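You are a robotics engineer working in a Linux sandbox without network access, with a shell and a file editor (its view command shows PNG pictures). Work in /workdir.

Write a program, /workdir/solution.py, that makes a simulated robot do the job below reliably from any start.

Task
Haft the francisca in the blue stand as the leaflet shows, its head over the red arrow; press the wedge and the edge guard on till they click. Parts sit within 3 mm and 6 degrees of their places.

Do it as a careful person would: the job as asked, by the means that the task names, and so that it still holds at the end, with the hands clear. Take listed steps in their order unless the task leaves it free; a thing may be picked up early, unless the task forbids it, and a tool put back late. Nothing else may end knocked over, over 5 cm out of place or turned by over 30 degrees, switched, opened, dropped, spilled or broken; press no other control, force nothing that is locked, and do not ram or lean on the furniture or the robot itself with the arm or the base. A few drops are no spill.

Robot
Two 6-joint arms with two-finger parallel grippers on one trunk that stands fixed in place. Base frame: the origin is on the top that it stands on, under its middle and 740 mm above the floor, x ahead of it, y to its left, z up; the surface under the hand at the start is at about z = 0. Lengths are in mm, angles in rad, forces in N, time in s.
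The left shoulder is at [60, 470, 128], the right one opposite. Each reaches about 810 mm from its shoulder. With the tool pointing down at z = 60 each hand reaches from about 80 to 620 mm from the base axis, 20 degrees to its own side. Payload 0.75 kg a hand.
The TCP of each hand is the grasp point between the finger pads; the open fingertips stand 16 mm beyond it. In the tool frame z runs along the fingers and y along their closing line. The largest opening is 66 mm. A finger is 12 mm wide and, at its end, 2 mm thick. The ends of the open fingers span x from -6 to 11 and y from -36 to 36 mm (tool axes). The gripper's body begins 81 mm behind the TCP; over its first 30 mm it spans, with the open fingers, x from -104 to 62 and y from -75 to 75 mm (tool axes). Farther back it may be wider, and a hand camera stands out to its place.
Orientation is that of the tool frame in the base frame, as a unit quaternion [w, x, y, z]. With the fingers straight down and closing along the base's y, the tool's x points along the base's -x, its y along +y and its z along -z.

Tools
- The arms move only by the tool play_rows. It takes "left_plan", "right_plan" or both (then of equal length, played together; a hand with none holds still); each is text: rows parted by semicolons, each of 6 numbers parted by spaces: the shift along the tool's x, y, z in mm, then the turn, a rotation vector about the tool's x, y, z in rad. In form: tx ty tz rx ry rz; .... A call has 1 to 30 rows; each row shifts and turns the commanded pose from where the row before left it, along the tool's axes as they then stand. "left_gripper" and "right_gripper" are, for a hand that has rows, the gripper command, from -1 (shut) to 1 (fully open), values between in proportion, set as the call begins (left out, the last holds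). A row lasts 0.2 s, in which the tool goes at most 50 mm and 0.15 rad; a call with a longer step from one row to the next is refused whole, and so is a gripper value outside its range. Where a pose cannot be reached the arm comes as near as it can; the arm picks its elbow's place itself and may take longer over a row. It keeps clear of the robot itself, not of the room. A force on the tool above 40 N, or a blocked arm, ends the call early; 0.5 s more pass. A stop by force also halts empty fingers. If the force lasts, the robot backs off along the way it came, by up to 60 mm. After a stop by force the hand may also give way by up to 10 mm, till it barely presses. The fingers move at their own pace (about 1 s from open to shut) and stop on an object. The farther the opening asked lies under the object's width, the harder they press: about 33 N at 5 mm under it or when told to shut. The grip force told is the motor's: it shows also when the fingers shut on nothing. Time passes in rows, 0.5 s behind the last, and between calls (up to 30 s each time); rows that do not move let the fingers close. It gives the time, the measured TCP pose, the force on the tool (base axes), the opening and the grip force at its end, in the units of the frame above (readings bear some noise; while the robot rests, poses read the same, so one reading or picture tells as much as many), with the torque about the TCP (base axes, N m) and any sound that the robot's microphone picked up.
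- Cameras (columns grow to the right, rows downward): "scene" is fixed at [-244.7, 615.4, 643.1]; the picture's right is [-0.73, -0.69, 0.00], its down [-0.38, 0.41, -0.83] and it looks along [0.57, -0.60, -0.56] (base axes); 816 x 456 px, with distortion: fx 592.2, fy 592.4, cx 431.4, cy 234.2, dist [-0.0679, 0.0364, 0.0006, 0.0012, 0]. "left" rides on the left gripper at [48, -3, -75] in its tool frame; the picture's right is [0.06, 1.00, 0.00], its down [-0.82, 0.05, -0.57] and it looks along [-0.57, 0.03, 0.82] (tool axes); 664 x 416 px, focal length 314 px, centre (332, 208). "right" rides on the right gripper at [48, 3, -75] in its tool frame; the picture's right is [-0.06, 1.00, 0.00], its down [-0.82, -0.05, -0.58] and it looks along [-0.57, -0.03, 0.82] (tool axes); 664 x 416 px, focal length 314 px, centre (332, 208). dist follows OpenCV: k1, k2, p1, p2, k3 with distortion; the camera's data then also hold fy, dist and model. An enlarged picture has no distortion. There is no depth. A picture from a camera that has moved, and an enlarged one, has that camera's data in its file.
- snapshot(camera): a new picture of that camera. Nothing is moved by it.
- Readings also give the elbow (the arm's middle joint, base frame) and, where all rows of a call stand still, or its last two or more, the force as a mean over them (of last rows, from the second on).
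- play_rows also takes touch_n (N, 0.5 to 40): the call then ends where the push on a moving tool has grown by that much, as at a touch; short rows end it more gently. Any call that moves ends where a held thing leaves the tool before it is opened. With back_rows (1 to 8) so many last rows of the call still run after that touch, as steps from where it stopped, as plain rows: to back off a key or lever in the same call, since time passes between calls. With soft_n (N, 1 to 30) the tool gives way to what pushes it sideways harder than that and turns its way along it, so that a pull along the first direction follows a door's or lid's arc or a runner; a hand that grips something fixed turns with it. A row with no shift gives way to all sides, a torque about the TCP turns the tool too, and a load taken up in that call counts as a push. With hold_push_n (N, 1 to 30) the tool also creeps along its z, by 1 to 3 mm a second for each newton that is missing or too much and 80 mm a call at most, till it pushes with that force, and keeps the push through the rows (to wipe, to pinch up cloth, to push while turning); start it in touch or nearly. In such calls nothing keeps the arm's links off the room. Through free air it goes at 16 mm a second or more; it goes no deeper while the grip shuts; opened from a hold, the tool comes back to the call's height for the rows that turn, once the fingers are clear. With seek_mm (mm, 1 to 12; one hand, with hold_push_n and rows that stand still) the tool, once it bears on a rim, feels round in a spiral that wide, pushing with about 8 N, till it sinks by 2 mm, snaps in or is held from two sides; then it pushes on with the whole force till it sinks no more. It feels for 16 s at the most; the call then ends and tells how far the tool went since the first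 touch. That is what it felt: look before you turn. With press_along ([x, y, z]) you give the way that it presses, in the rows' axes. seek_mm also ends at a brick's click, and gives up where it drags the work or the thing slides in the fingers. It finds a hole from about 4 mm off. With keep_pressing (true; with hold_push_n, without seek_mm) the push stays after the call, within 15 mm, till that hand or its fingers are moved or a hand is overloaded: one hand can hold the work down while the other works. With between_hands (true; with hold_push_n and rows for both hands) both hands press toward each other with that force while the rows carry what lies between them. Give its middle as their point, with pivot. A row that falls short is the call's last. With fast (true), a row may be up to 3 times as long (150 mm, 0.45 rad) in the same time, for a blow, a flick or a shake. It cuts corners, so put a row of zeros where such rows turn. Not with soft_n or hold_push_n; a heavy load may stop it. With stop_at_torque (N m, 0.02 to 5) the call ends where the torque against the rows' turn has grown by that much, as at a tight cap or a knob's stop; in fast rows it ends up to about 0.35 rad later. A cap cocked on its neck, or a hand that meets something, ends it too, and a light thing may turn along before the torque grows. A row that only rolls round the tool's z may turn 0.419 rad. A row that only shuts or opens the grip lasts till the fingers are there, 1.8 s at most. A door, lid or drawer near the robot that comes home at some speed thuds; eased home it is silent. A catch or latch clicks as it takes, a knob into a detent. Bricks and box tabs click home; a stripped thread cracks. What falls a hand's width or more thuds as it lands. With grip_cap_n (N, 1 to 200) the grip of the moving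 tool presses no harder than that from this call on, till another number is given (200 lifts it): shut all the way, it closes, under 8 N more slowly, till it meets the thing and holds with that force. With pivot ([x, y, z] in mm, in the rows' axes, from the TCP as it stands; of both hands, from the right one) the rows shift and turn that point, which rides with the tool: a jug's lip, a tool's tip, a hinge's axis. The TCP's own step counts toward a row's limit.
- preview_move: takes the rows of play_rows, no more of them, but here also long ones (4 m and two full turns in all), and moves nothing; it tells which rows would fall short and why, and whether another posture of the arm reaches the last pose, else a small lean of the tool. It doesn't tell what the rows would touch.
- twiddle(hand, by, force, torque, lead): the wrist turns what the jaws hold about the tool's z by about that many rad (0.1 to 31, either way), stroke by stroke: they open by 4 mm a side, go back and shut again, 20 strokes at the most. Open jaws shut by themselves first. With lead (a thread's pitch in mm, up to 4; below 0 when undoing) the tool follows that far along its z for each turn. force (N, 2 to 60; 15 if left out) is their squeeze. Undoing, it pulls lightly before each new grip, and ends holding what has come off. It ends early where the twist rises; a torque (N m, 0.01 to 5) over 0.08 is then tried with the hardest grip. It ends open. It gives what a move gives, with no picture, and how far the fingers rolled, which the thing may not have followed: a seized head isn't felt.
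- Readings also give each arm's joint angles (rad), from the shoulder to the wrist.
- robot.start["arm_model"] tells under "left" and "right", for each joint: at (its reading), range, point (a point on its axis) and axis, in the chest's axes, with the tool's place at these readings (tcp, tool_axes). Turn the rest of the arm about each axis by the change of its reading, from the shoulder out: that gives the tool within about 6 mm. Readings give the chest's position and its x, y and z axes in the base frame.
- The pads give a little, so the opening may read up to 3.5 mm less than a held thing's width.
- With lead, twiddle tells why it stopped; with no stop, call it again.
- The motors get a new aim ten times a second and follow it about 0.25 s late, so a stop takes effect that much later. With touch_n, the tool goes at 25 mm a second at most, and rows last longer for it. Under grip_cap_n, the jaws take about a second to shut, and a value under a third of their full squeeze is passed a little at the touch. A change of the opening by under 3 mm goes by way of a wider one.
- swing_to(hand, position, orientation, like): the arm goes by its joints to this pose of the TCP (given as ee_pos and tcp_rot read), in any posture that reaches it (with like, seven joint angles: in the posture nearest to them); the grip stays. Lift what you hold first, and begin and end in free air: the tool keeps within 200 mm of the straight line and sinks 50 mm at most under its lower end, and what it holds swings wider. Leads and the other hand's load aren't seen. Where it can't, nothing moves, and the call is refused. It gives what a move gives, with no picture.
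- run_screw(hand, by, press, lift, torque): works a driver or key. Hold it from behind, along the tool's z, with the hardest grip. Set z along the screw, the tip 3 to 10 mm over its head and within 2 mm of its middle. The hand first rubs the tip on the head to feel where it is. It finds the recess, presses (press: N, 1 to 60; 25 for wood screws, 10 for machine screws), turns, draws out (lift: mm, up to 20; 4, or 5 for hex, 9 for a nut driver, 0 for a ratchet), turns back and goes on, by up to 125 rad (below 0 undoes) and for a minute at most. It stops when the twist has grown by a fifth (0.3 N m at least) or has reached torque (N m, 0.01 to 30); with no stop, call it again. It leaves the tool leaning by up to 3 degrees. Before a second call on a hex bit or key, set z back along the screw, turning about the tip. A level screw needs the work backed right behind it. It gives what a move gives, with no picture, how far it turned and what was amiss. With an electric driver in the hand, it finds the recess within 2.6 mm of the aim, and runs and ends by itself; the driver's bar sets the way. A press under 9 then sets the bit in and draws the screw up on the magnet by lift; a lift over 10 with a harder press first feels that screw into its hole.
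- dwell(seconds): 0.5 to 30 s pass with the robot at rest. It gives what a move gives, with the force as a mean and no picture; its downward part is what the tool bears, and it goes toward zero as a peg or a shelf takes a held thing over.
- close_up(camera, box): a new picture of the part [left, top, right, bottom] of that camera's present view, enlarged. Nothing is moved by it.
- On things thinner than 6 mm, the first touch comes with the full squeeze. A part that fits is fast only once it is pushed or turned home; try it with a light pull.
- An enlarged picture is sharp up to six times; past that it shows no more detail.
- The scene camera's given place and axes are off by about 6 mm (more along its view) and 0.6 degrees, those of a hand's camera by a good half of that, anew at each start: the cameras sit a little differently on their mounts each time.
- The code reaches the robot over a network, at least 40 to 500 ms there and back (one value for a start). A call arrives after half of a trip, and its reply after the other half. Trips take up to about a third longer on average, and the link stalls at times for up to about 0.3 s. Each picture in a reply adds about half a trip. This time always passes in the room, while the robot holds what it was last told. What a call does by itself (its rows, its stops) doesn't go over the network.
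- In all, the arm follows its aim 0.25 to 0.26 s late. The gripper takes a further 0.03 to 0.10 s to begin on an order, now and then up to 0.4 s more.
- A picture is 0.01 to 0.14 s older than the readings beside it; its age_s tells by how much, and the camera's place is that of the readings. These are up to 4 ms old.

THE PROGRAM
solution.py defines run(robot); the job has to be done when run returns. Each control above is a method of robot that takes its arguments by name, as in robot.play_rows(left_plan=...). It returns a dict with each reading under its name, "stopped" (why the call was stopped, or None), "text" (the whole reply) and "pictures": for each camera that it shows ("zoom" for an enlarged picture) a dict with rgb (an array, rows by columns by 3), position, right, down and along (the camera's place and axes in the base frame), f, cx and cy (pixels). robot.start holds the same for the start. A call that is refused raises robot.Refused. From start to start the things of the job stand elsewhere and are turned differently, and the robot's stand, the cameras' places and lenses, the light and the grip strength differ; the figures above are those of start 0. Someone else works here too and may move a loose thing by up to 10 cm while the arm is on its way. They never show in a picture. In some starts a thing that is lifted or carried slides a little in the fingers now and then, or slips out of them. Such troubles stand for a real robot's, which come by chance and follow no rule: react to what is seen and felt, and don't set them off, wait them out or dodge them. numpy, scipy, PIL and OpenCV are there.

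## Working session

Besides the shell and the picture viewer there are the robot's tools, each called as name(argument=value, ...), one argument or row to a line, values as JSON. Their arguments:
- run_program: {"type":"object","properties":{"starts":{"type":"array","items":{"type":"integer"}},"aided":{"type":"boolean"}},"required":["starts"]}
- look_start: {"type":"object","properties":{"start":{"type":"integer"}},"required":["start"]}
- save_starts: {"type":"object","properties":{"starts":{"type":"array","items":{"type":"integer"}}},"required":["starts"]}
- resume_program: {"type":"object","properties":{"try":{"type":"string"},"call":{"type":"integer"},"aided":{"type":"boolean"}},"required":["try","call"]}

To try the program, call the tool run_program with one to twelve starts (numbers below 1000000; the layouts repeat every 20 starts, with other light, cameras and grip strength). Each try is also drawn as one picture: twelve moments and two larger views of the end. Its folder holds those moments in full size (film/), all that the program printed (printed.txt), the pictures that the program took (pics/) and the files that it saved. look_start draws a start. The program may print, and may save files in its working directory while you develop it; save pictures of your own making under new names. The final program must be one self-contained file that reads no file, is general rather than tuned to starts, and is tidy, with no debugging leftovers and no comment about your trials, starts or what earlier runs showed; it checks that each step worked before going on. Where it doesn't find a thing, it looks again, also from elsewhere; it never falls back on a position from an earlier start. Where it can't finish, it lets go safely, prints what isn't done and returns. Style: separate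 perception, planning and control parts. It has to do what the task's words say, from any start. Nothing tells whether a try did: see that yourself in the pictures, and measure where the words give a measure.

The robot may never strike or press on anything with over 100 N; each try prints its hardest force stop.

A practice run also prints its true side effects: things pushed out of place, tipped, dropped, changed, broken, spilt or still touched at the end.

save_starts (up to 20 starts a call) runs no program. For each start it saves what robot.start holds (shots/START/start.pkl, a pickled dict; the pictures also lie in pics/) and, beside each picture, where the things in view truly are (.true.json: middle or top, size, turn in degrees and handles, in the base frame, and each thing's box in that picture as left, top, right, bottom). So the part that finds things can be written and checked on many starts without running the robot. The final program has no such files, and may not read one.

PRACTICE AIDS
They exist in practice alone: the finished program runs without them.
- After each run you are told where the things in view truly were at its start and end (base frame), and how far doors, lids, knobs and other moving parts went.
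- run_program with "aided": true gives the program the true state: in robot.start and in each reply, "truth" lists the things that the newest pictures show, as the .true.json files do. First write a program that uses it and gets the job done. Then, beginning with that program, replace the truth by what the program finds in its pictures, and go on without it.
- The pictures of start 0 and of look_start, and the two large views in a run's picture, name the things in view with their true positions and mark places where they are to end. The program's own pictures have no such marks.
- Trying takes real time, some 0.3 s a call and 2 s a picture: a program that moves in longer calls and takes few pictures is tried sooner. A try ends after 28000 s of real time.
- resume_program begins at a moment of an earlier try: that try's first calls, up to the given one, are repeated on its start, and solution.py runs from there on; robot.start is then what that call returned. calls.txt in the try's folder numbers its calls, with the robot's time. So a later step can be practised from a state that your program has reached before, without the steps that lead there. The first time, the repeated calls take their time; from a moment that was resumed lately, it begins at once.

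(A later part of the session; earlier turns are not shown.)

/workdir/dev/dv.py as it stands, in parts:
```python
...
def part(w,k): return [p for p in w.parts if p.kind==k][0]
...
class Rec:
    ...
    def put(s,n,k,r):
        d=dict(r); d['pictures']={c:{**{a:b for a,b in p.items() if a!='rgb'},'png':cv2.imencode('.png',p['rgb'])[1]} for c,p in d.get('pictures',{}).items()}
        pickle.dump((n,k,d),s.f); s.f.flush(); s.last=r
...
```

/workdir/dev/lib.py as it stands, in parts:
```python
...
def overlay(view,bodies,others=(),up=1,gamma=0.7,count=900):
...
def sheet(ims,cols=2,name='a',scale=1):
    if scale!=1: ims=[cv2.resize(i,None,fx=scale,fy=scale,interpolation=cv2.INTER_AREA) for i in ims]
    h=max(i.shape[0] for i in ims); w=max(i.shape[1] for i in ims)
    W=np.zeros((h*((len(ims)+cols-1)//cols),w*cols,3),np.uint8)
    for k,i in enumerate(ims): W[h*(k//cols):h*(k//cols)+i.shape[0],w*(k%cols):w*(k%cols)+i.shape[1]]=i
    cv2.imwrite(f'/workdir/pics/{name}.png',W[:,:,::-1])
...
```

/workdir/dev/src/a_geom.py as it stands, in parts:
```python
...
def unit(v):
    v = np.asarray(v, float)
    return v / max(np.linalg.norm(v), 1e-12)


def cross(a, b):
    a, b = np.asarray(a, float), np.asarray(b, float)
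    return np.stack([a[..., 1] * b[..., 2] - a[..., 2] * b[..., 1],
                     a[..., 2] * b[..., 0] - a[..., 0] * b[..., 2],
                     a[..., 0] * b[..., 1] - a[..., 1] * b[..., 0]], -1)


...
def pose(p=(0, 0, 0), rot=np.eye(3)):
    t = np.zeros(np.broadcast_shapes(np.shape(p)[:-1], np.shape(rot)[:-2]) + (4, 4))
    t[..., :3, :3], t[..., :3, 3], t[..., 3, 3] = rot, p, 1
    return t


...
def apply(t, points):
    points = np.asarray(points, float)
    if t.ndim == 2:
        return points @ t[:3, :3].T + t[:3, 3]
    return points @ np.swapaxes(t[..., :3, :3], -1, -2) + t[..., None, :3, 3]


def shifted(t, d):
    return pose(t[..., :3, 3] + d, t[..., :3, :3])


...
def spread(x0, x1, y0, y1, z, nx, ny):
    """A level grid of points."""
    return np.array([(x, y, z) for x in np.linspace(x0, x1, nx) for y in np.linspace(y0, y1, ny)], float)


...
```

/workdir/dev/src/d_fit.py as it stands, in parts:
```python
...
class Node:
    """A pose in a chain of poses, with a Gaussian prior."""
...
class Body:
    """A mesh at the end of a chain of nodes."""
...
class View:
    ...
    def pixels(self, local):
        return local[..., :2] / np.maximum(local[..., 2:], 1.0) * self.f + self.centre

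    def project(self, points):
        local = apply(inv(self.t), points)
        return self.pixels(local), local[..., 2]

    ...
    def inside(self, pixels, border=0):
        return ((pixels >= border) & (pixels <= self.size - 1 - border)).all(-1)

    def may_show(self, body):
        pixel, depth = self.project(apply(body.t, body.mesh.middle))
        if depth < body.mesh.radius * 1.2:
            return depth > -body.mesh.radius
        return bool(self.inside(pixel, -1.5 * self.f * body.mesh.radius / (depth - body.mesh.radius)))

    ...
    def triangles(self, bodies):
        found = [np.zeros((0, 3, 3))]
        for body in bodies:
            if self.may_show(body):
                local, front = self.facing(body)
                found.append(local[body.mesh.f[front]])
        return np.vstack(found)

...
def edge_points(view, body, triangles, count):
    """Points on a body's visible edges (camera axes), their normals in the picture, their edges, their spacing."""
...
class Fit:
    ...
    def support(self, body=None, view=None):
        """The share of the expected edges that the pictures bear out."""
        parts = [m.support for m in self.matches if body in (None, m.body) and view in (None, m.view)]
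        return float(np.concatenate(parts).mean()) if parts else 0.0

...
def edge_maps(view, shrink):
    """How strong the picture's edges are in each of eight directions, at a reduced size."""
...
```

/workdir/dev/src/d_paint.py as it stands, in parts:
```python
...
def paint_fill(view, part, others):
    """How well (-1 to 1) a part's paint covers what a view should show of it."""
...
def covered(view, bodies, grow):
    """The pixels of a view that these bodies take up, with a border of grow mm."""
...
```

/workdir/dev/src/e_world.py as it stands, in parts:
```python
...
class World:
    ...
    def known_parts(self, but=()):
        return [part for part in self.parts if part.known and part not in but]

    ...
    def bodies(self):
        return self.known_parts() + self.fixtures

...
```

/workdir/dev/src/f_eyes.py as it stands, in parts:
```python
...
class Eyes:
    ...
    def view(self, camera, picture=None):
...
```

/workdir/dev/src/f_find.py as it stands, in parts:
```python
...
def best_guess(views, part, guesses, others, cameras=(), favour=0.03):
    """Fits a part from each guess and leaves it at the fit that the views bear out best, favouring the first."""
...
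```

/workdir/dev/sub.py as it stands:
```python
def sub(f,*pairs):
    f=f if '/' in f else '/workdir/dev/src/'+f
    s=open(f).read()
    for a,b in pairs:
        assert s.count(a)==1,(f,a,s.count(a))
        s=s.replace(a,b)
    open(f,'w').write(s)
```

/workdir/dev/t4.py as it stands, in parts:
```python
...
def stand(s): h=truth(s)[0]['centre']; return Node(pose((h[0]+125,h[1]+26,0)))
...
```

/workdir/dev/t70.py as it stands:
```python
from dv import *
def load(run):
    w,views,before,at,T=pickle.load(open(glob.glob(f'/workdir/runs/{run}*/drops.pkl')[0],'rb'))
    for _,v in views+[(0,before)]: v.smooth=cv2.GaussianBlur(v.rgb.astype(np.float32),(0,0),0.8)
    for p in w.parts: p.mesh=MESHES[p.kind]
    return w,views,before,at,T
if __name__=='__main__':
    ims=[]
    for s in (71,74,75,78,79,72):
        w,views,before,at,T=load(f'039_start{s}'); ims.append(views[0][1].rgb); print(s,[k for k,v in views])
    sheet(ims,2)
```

View /workdir/pics/a.png

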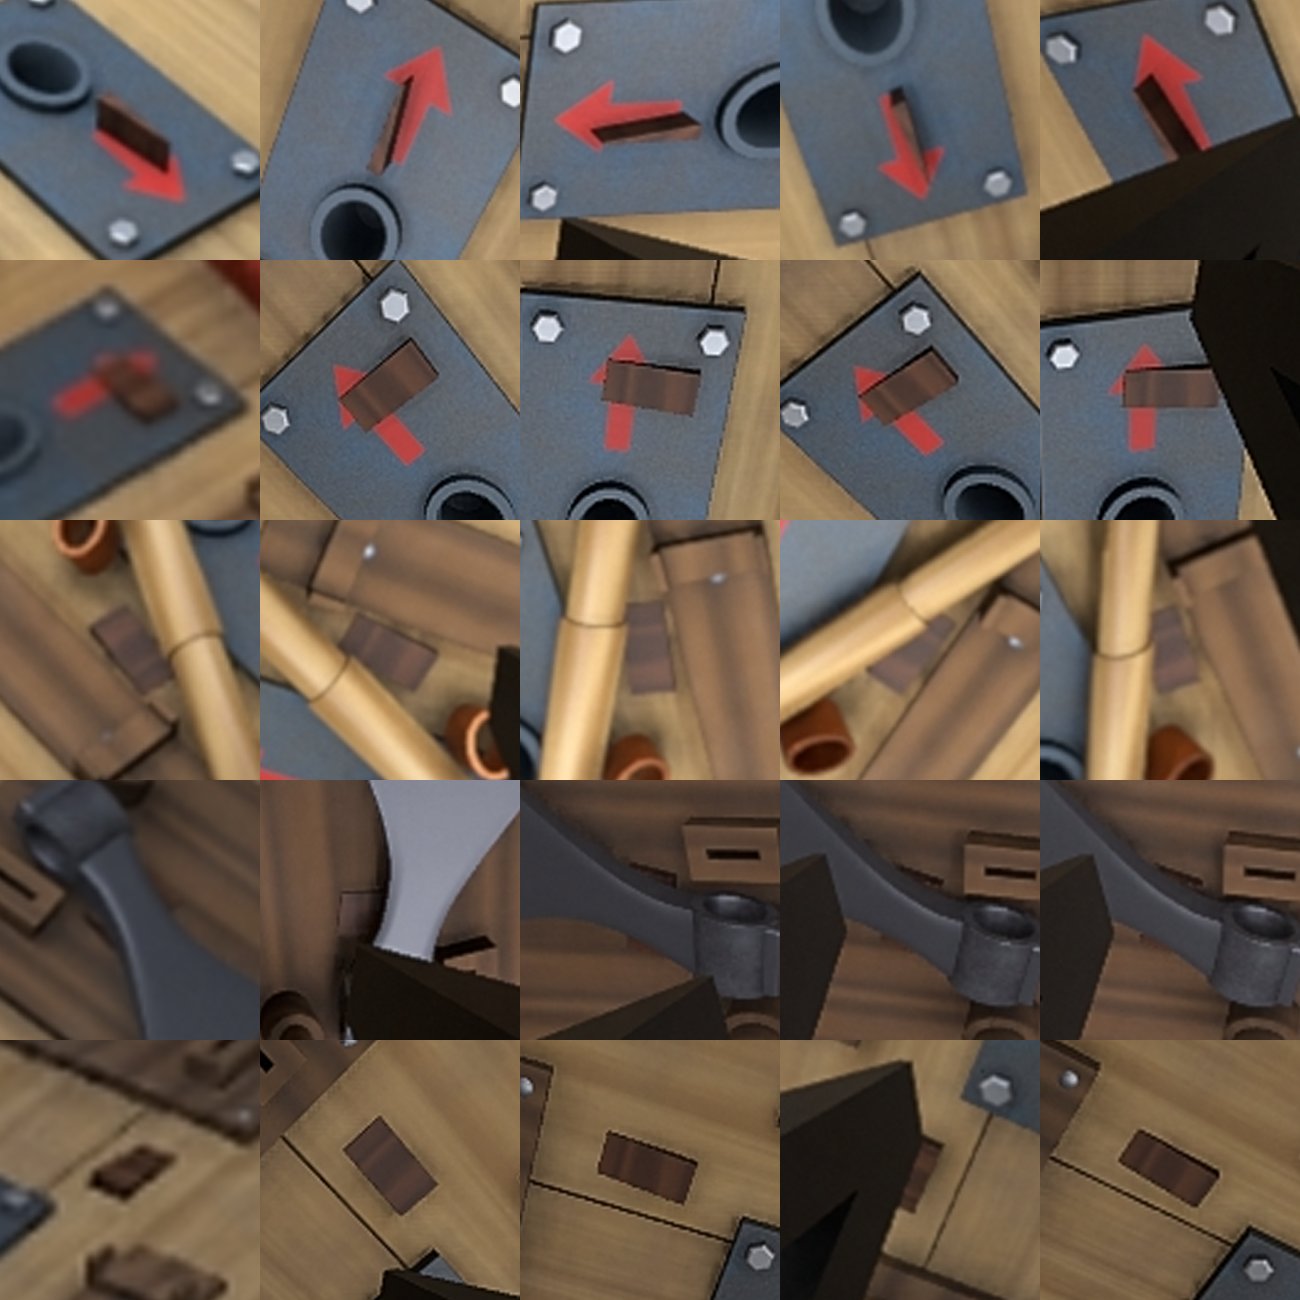

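```bash
cd /workdir/dev; cat > t72.py <<'EOF'
from t70 import *
def traces(view, kind, world, keep=4):
    mesh, found = MESHES[kind], []
    maps = (edge_maps(view, 2) - 0.3)
    free = ~covered(view, world.known_parts() + view.blockers, 2)
    # known edges
    tri=view.triangles(world.bodies())
    known=np.zeros(maps.shape,np.float32)
    for b in world.fixtures:
        if view.may_show(b):
            p,n,_,_=edge_points(view,b,tri,2000); u,v=np.rint(view.pixels(p)/2-0.25).astype(int).T; k=np.rint(np.arctan2(n[:,1],n[:,0])*8/np.pi).astype(int)
            for d in (-1,0,1): known[(k+d)%8,v,u]=1
    known=np.array([cv2.dilate(k,np.ones((5,5))) for k in known])
    maps=np.pad(maps*(1-known)*free[::2,::2][:maps.shape[1],:maps.shape[2]],((0,0),(1,1),(1,1)))
    tiles=spread(-20,620,-560,560,0,9,15); px,d=view.project(tiles); tiles=tiles[view.inside(px,-20)&(d>100)&(d<700)]
    across,along=np.arange(-45,46,3.0),np.arange(-45,46,max(2.5,mesh.radius/12))
    grid=np.array([(a,b,0) for a in across for b in along])
    for tile in tiles:
        for yaw in np.arange(0,np.pi,min(8/mesh.radius,0.2)):
            rot=rot_z(yaw)@LYING; t=pose(tile+(mesh.high[1]+4)*Z-rot@mesh.middle,rot)
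            p,n,_,_=edge_points(view,Body(mesh,Node(t)),np.zeros((0,3,3)),50)
            if len(p)<15: continue
            shifts=grid@rot_z(yaw).T
            at=np.clip(np.rint(view.pixels(p+(shifts@view.t[:3,:3])[:,None])/2+0.75).astype(int),0,np.array(maps.shape[:0:-1])-1)
            score=maps[np.rint(np.arctan2(n[:,1],n[:,0])*8/np.pi).astype(int)%8,at[...,1],at[...,0]].sum(1)/50
            found.append((score.max(),shifted(t,shifts[score.argmax()])))
    out=[]
    for s,t in sorted(found,key=first,reverse=True):
        if all(np.linalg.norm(apply(t,mesh.middle)-apply(o,mesh.middle))>mesh.radius/2 or abs(t[:3,2]@o[:3,2])<0.95 for _,o in out): out.append((s,t))
        if len(out)==keep: break
    return out
if __name__=='__main__':
  kind=sys.argv[1]; ims=[]
  for s in sys.argv[2:]:
    w,views,before,at,T=load(f'039_start{s}'); tr=[t for t in T if kind in t['name']][-1]; c=np.array(tr['centre'],float); part(w,kind).known=False
    for k,v in views:
        if k not in (kind,): continue
        t0=time.time(); o=traces(v,kind,w); print(s,k,'%.1fs'%(time.time()-t0),[(round(float(sc),2),int(np.linalg.norm(apply(t,MESHES[kind].middle)-c))) for sc,t in o],flush=True)
        ims.append(overlay(v,[Body(MESHES[kind],Node(t)) for _,t in o[:2]]))
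  sheet(ims,3,scale=0.7)
EOF
python3 t72.py haft 71 74 75 79
```

```text
71 haft 6.2s [(0.32, 120), (0.27, 36), (0.19, 129), (0.19, 130)]
71 haft 7.9s [(0.29, 104), (0.28, 16), (0.2, 188), (0.19, 563)]
71 haft 7.7s [(0.29, 49), (0.26, 83), (0.25, 159), (0.18, 194)]
74 haft 6.7s [(0.19, 257), (0.19, 406), (0.18, 266), (0.18, 217)]
74 haft 6.4s [(0.27, 27), (0.23, 137), (0.22, 67), (0.21, 197)]
74 haft 6.7s [(0.28, 48), (0.23, 23), (0.21, 187), (0.2, 402)]
75 haft 5.8s [(0.2, 192), (0.2, 9), (0.19, 56), (0.18, 121)]
75 haft 5.9s [(0.29, 24), (0.21, 72), (0.19, 157), (0.19, 107)]
75 haft 6.2s [(0.26, 9), (0.25, 188), (0.21, 74), (0.19, 28)]
79 haft 7.1s [(0.29, 3), (0.25, 155), (0.22, 115), (0.21, 525)]
79 haft 8.1s [(0.31, 525), (0.29, 2), (0.29, 479), (0.28, 461)]
79 haft 7.7s [(0.27, 7), (0.22, 126), (0.22, 181), (0.22, 108)]
```

View /workdir/pics/a.png

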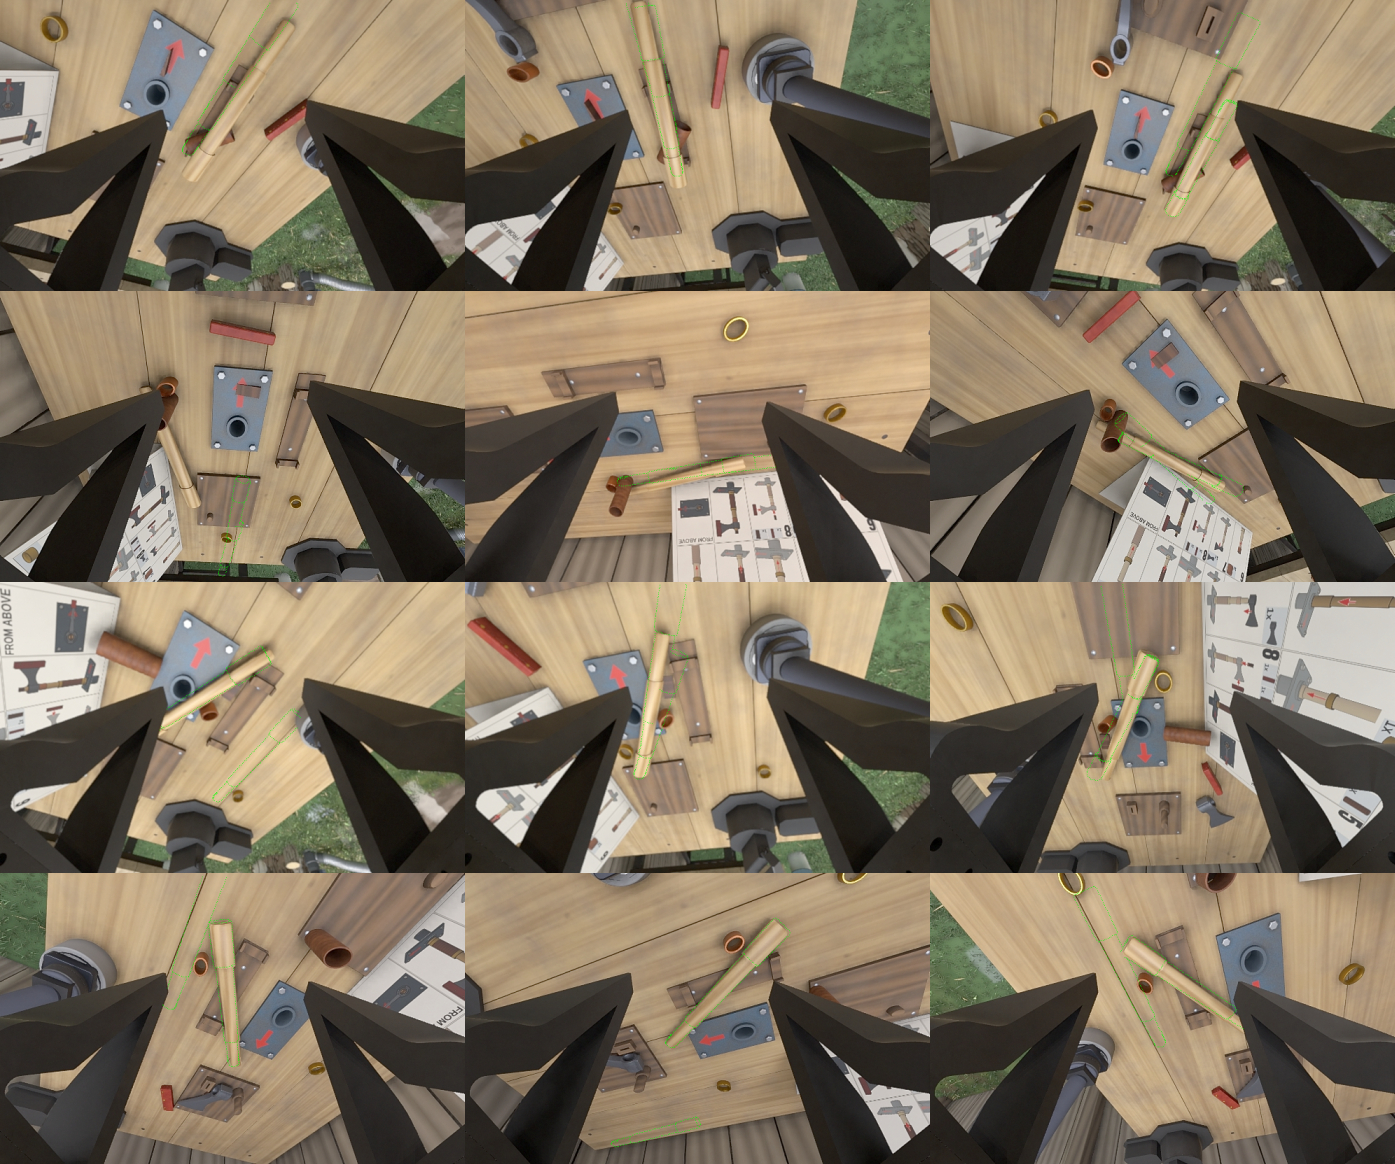

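```bash
cd /workdir/dev; cat > t72.py <<'EOF'
from t70 import *
class Tracer:
    """The edges of a view that the fixtures and the known parts do not account for."""

    def __init__(self, view, world):
        maps, triangles = edge_maps(view, 2) - 0.3, view.triangles(world.bodies())
        known = np.zeros(maps.shape, np.uint8)
        for body in filter(view.may_show, world.fixtures):
            points, normals, _, _ = edge_points(view, body, triangles, 2000)
            u, v = (view.pixels(points) // 2).astype(int).T
            known[(direction_bins(normals) + [[-1], [0], [1]]) % 8, v, u] = 1
        free = cv2.resize(np.uint8(~covered(view, world.known_parts() + view.blockers, 2)), maps.shape[:0:-1])
        maps *= [free * (1 - cv2.dilate(layer, np.ones((5, 5)))) for layer in known]
        self.view, self.maps = view, np.pad(maps, ((0, 0), (1, 1), (1, 1)))

    def scores(self, mesh, t, moves):
        """How well these edges bear out a mesh at a pose after each of some small moves."""
        view = self.view
        points, normals, _, _ = edge_points(view, Body(mesh, Node(t)), np.zeros((0, 3, 3)), 50)
        pixels = view.pixels(apply(inv(view.t) @ moves @ view.t, points))
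        u, v = np.moveaxis(np.clip(pixels / 2 + 1.25, 0, np.array(self.maps.shape[:0:-1]) - 1).astype(int), -1, 0)
        return self.maps[direction_bins(normals), v, u].sum(1) / 50

def direction_bins(normals): return np.rint(np.arctan2(normals[:,1],normals[:,0])*8/np.pi).astype(int)%8

def proposals(tr, kind, world, keep=5):
    mesh, found, view = MESHES[kind], [], tr.view
    tiles=spread(0,600,-500,500,0,7,11); px,d=view.project(tiles); tiles=tiles[view.inside(px,-20)&(d>100)&(d<700)]
    if kind=='wedge': tiles=apply(world.stand.t,np.vstack([spread(-45,35,-355,-265,10,2,2),spread(-30,40,190,290,10,2,2)]))
    grid=np.array(list(itertools.product(np.arange(-60,61,3.),np.arange(-60,61,max(3,mesh.radius/8)),[0])))
    for yaw in np.arange(0,np.pi,min(8/mesh.radius,0.2)):
        moves,rot=pose(grid@rot_z(yaw).T),rot_z(yaw)@LYING
        for tile in tiles:
            t=pose(tile+mesh.high[1]*1.3*Z-rot@mesh.middle,rot); score=tr.scores(mesh,t,moves)
            found.append((score.max(),moves[score.argmax()]@t))
    out=[]
    for s,t in sorted(found,key=first,reverse=True):
        if all(np.linalg.norm(apply(inv(o)@t,mesh.middle)[:2])>12 or abs(t[:3,2]@o[:3,2])<0.98 for _,o in out): out.append((s,t))
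        if len(out)==keep: break
    return out

def refine(trs,mesh,t):
    random=np.random.default_rng(0); r=mesh.radius
    for scale in (1,0.7,0.5,0.3,0.15):
        middle=apply(t,mesh.middle); sight=unit(middle-trs[0].view.t[:3,3]); d=random.normal(size=(600,6))*scale; d[0]=0
        shifts=np.outer(d[:,0],sight)*r/12+np.outer(d[:,1],t[:3,2])*r/3+np.outer(d[:,2],t[:3,0])*2.5
        turns=np.outer(d[:,3],sight)*4/r+np.outer(d[:,4],cross(sight,t[:3,2]))*0.07
        moves=pose(middle+shifts,Rotation.from_rotvec(turns).as_matrix())@pose(-middle)
        score=sum(tr.scores(mesh,t,moves) for tr in trs); t=moves[score.argmax()]@t
    return score.max(),t
def flipped(mesh,t): return t@pose(mesh.middle)@HALF_TURNS[3]@pose(-mesh.middle)
if __name__=='__main__':
  kind=sys.argv[1]; ims=[]; mesh=MESHES[kind]
  for s in sys.argv[2:]:
    w,views,before,at,T=load(f'039_start{s}'); tr=[t for t in T if kind in t['name']][-1]; c=np.array(tr['centre'],float); p=part(w,kind); p.known=False
    vs=[v for k,v in views if k in (kind,'scene')]; trs=[Tracer(v,w) for v in vs]
    for k,tr in enumerate(trs):
        if k==0: continue
        t0=time.time(); o=proposals(tr,kind,w); t1=time.time(); R=[]
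        for sc,t in o:
            sc2,t=max((refine([tr]+[x for x in trs if x is not tr],mesh,a) for a in (t,flipped(mesh,t))),key=first)
            p.put(t,mm=4,deg=4); p.known=False; L=best_guess(vs,p,[t],w.bodies()); R.append((sc2,L,p.t)); 
        print(s,'%.1fs %.1fs'%(t1-t0,time.time()-t1),[(round(float(sc),2),round(L,2),int(np.linalg.norm(apply(t,mesh.middle)-c))) for sc,L,t in R],flush=True)
        ims.append(overlay(tr.view,[Body(mesh,Node(max(R,key=first)[2]))]))
  sheet(ims,3,scale=0.7)
EOF
python3 t72.py haft 71 74 75 79
```

```text
71 5.6s 3.8s [(0.9, 0.52, 82), (1.18, 0.53, 32), (1.03, 0.59, 47), (0.68, 0.54, 195), (0.61, 0.39, 14)]
71 6.7s 1.7s [(1.06, 0.58, 51), (1.2, 0.53, 32), (0.94, 0.44, 35), (0.35, 0.22, 355), (0.32, 0.04, 150)]
71 8.5s 1.5s [(1.22, 0.5, 32), (0.89, 0.48, 40), (1.06, 0.53, 33), (0.77, 0.07, 323), (0.92, 0.42, 105)]
74 8.0s 2.8s [(0.46, 0.51, 441), (0.91, 0.5, 22), (0.56, 0.43, 75), (0.84, 0.53, 14), (0.4, 0.37, 428)]
74 7.7s 1.9s [(0.55, 0.67, 413), (0.95, 0.49, 25), (0.91, 0.56, 24), (0.81, 0.37, 14), (0.62, 0.53, 83)]
74 7.1s 1.7s [(0.77, 0.42, 8), (0.86, 0.55, 28), (0.77, 0.6, 16), (0.65, 0.44, 36), (0.65, 0.53, 69)]
75 6.1s 3.0s [(0.6, 0.54, 210), (1.11, 0.81, 3), (0.66, 0.45, 49), (0.82, 0.44, 10), (0.48, 0.28, 58)]
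75 7.9s 2.1s [(1.07, 0.8, 2), (0.87, 0.51, 8), (0.85, 0.81, 3), (0.81, 0.33, 43), (0.57, 0.28, 59)]
75 6.6s 1.6s [(1.03, 0.8, 2), (1.05, 0.81, 3), (0.73, 0.51, 214), (0.57, 0.24, 19), (0.8, 0.42, 33)]
79 7.2s 2.2s [(1.27, 0.91, 1), (0.86, 0.61, 131), (1.04, 0.89, 1), (0.43, 0.07, 382), (0.76, 0.45, 552)]
79 7.5s 1.2s [(0.75, 0.47, 546), (0.72, 0.57, 612), (0.57, 0.44, 505), (1.25, 0.91, 1), (0.61, 0.47, 466)]
79 6.2s 1.3s [(0.85, 0.62, 132), (1.3, 0.9, 1), (1.16, 0.91, 1), (0.42, 0.63, 250), (0.44, 0.6, 148)]
```

View /workdir/pics/a.png

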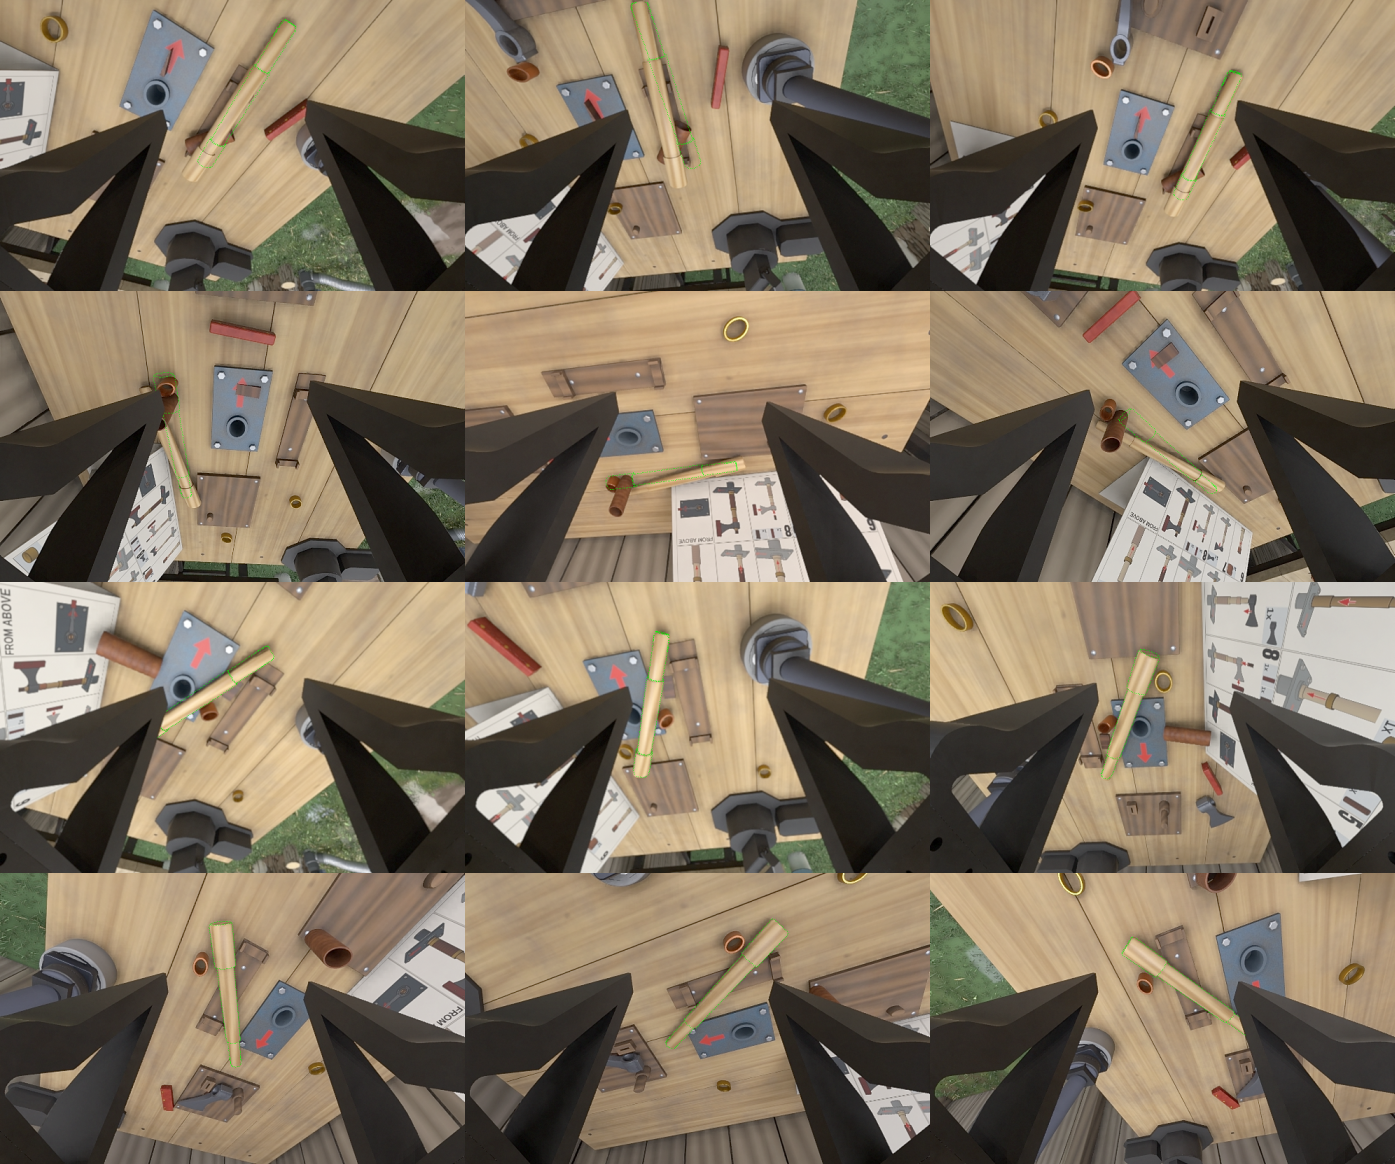

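```bash
cd /workdir/dev; python3 - <<'EOF'
from sub import sub
sub('./t72.py',("""    for scale in (1,0.7,0.5,0.3,0.15):
        middle=apply(t,mesh.middle); sight=unit(middle-trs[0].view.t[:3,3]); d=random.normal(size=(600,6))*scale; d[0]=0
        shifts=np.outer(d[:,0],sight)*r/12+np.outer(d[:,1],t[:3,2])*r/3+np.outer(d[:,2],t[:3,0])*2.5
        turns=np.outer(d[:,3],sight)*4/r+np.outer(d[:,4],cross(sight,t[:3,2]))*0.07
""","""    for count,scale,sideways in ((4000,1,0.5),(1500,0.5,1),(800,0.2,0.7),(500,0.08,0.4)):
        middle=apply(t,mesh.middle); sight=unit(middle-trs[0].view.t[:3,3]); d=random.uniform(-1,1,size=(count,5))*[scale,scale,sideways,sideways,scale]; d[0]=0
        side=unit(cross(sight,t[:3,2]))
        shifts=np.outer(d[:,0],sight)*r/5+np.outer(d[:,1],t[:3,2])*r*0.6+np.outer(d[:,2],side)*4
        turns=np.outer(d[:,3],sight)*5/r+np.outer(d[:,4],side)*0.2
"""),("score=sum(tr.scores(mesh,t,moves) for tr in trs); t=","score=sum(tr.scores(mesh,t,moves) for tr in trs)-9*(apply(moves@t,np.outer(mesh.high[2]*np.arange(2),Z))[...,2].min(1)<mesh.high[1]/3); t="))
EOF
python3 t72.py haft 71 74 > /tmp/a.txt & python3 t72.py haft 75 79; wait; cat /tmp/a.txt
```

```text
75 3.8s 3.4s [(0.59, 0.55, 205), (1.03, 0.8, 2), (0.61, 0.39, 49), (0.78, 0.35, 11), (0.34, 0.41, 191)]
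75 3.8s 2.5s [(1.06, 0.8, 2), (0.83, 0.36, 14), (0.69, 0.3, 39), (0.83, 0.27, 22), (0.55, 0.34, 26)]
75 4.5s 2.2s [(1.04, 0.81, 3), (0.98, 0.48, 12), (0.64, 0.24, 183), (0.57, 0.26, 29), (0.53, 0.34, 182)]
79 4.7s 3.2s [(1.29, 0.91, 1), (0.81, 0.63, 128), (0.91, 0.55, 9), (0.43, 0.07, 380), (0.65, 0.41, 509)]
79 8.9s 1.6s [(0.78, 0.48, 542), (0.73, 0.57, 570), (0.59, 0.42, 475), (1.23, 0.65, 1), (0.63, 0.45, 462)]
79 6.0s 2.7s [(0.83, 0.62, 155), (1.24, 0.66, 7), (1.19, 0.65, 1), (0.34, 0.63, 249), (0.44, 0.6, 146)]
71 4.3s 2.9s [(0.84, 0.48, 42), (1.32, 0.83, 3), (0.81, 0.44, 84), (0.66, 0.6, 194), (0.5, 0.34, 104)]
71 4.1s 2.4s [(1.28, 0.82, 3), (0.78, 0.42, 83), (0.75, 0.42, 44), (0.71, 0.22, 345), (0.31, 0.07, 144)]
71 4.6s 2.0s [(1.33, 0.83, 3), (0.83, 0.47, 42), (0.98, 0.53, 32), (0.76, 0.23, 324), (0.87, 0.41, 109)]
74 5.5s 3.5s [(0.47, 0.54, 452), (0.91, 0.57, 24), (0.63, 0.51, 75), (0.73, 0.63, 75), (0.42, 0.38, 430)]
74 6.5s 2.4s [(0.46, 0.7, 376), (0.92, 0.5, 20), (0.91, 0.57, 24), (0.82, 0.39, 23), (0.56, 0.49, 52)]
74 4.5s 2.8s [(0.71, 0.37, 18), (0.9, 0.5, 21), (0.79, 0.62, 10), (0.61, 0.35, 30), (0.6, 0.35, 63)]
```

```bash
cd /workdir/dev; cat > t73.py <<'EOF'
from t72 import *
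w,views,before,at,T=load('039_start74'); tr=[t for t in T if 'haft' in t['name']][-1]; print(tr,[t for t in T if 'leaflet' in t['name']][-1:],P(w.leaflet.t)); c=np.array(tr['centre'],float); p=part(w,'haft'); mesh=p.mesh
vs=[v for k,v in views if k in ('haft','scene')]; rot=rot_z(tr['yaw']*DEG)@LYING; t=pose(c-rot@mesh.middle,rot); p.known=False; trs=[Tracer(v,w) for v in vs]
p.put(t,mm=4,deg=4); p.known=False; print([x.scores(mesh,t,pose()[None]) for x in trs]); print(best_guess(vs,p,[t],w.bodies()),apply(p.t,mesh.middle))
f=Fit(vs,[p],[],(1.2,),w.bodies()); print([(round(m.support.mean(),2),m.count,round(paint_fill(m.view,p,w.bodies()),2)) for m in f.matches])
sheet([overlay(v,[p]+w.known_parts()) for v in vs],2)
EOF
python3 t73.py
```

```text
{'name': 'short hickory haft', 'centre': [493.0, 61.0, 15.0], 'size': [36.0, 27.0, 312.0], 'yaw': 17.0, 'tilt': 93, 'foot_top_z': [-9.0, 39.0]} [] [596.1 248.4  -0. ]
[array([0.15], dtype=float32), array([0.11], dtype=float32), array([0.18], dtype=float32), array([0.16], dtype=float32)]
0.828464975356664 [493.91  58.4   15.25]
[(np.float64(0.45), 75, np.float64(0.84)), (np.float64(0.66), 143, np.float64(0.77)), (np.float64(0.59), 161, np.float64(0.85)), (np.float64(0.55), 186, np.float64(0.74))]
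```

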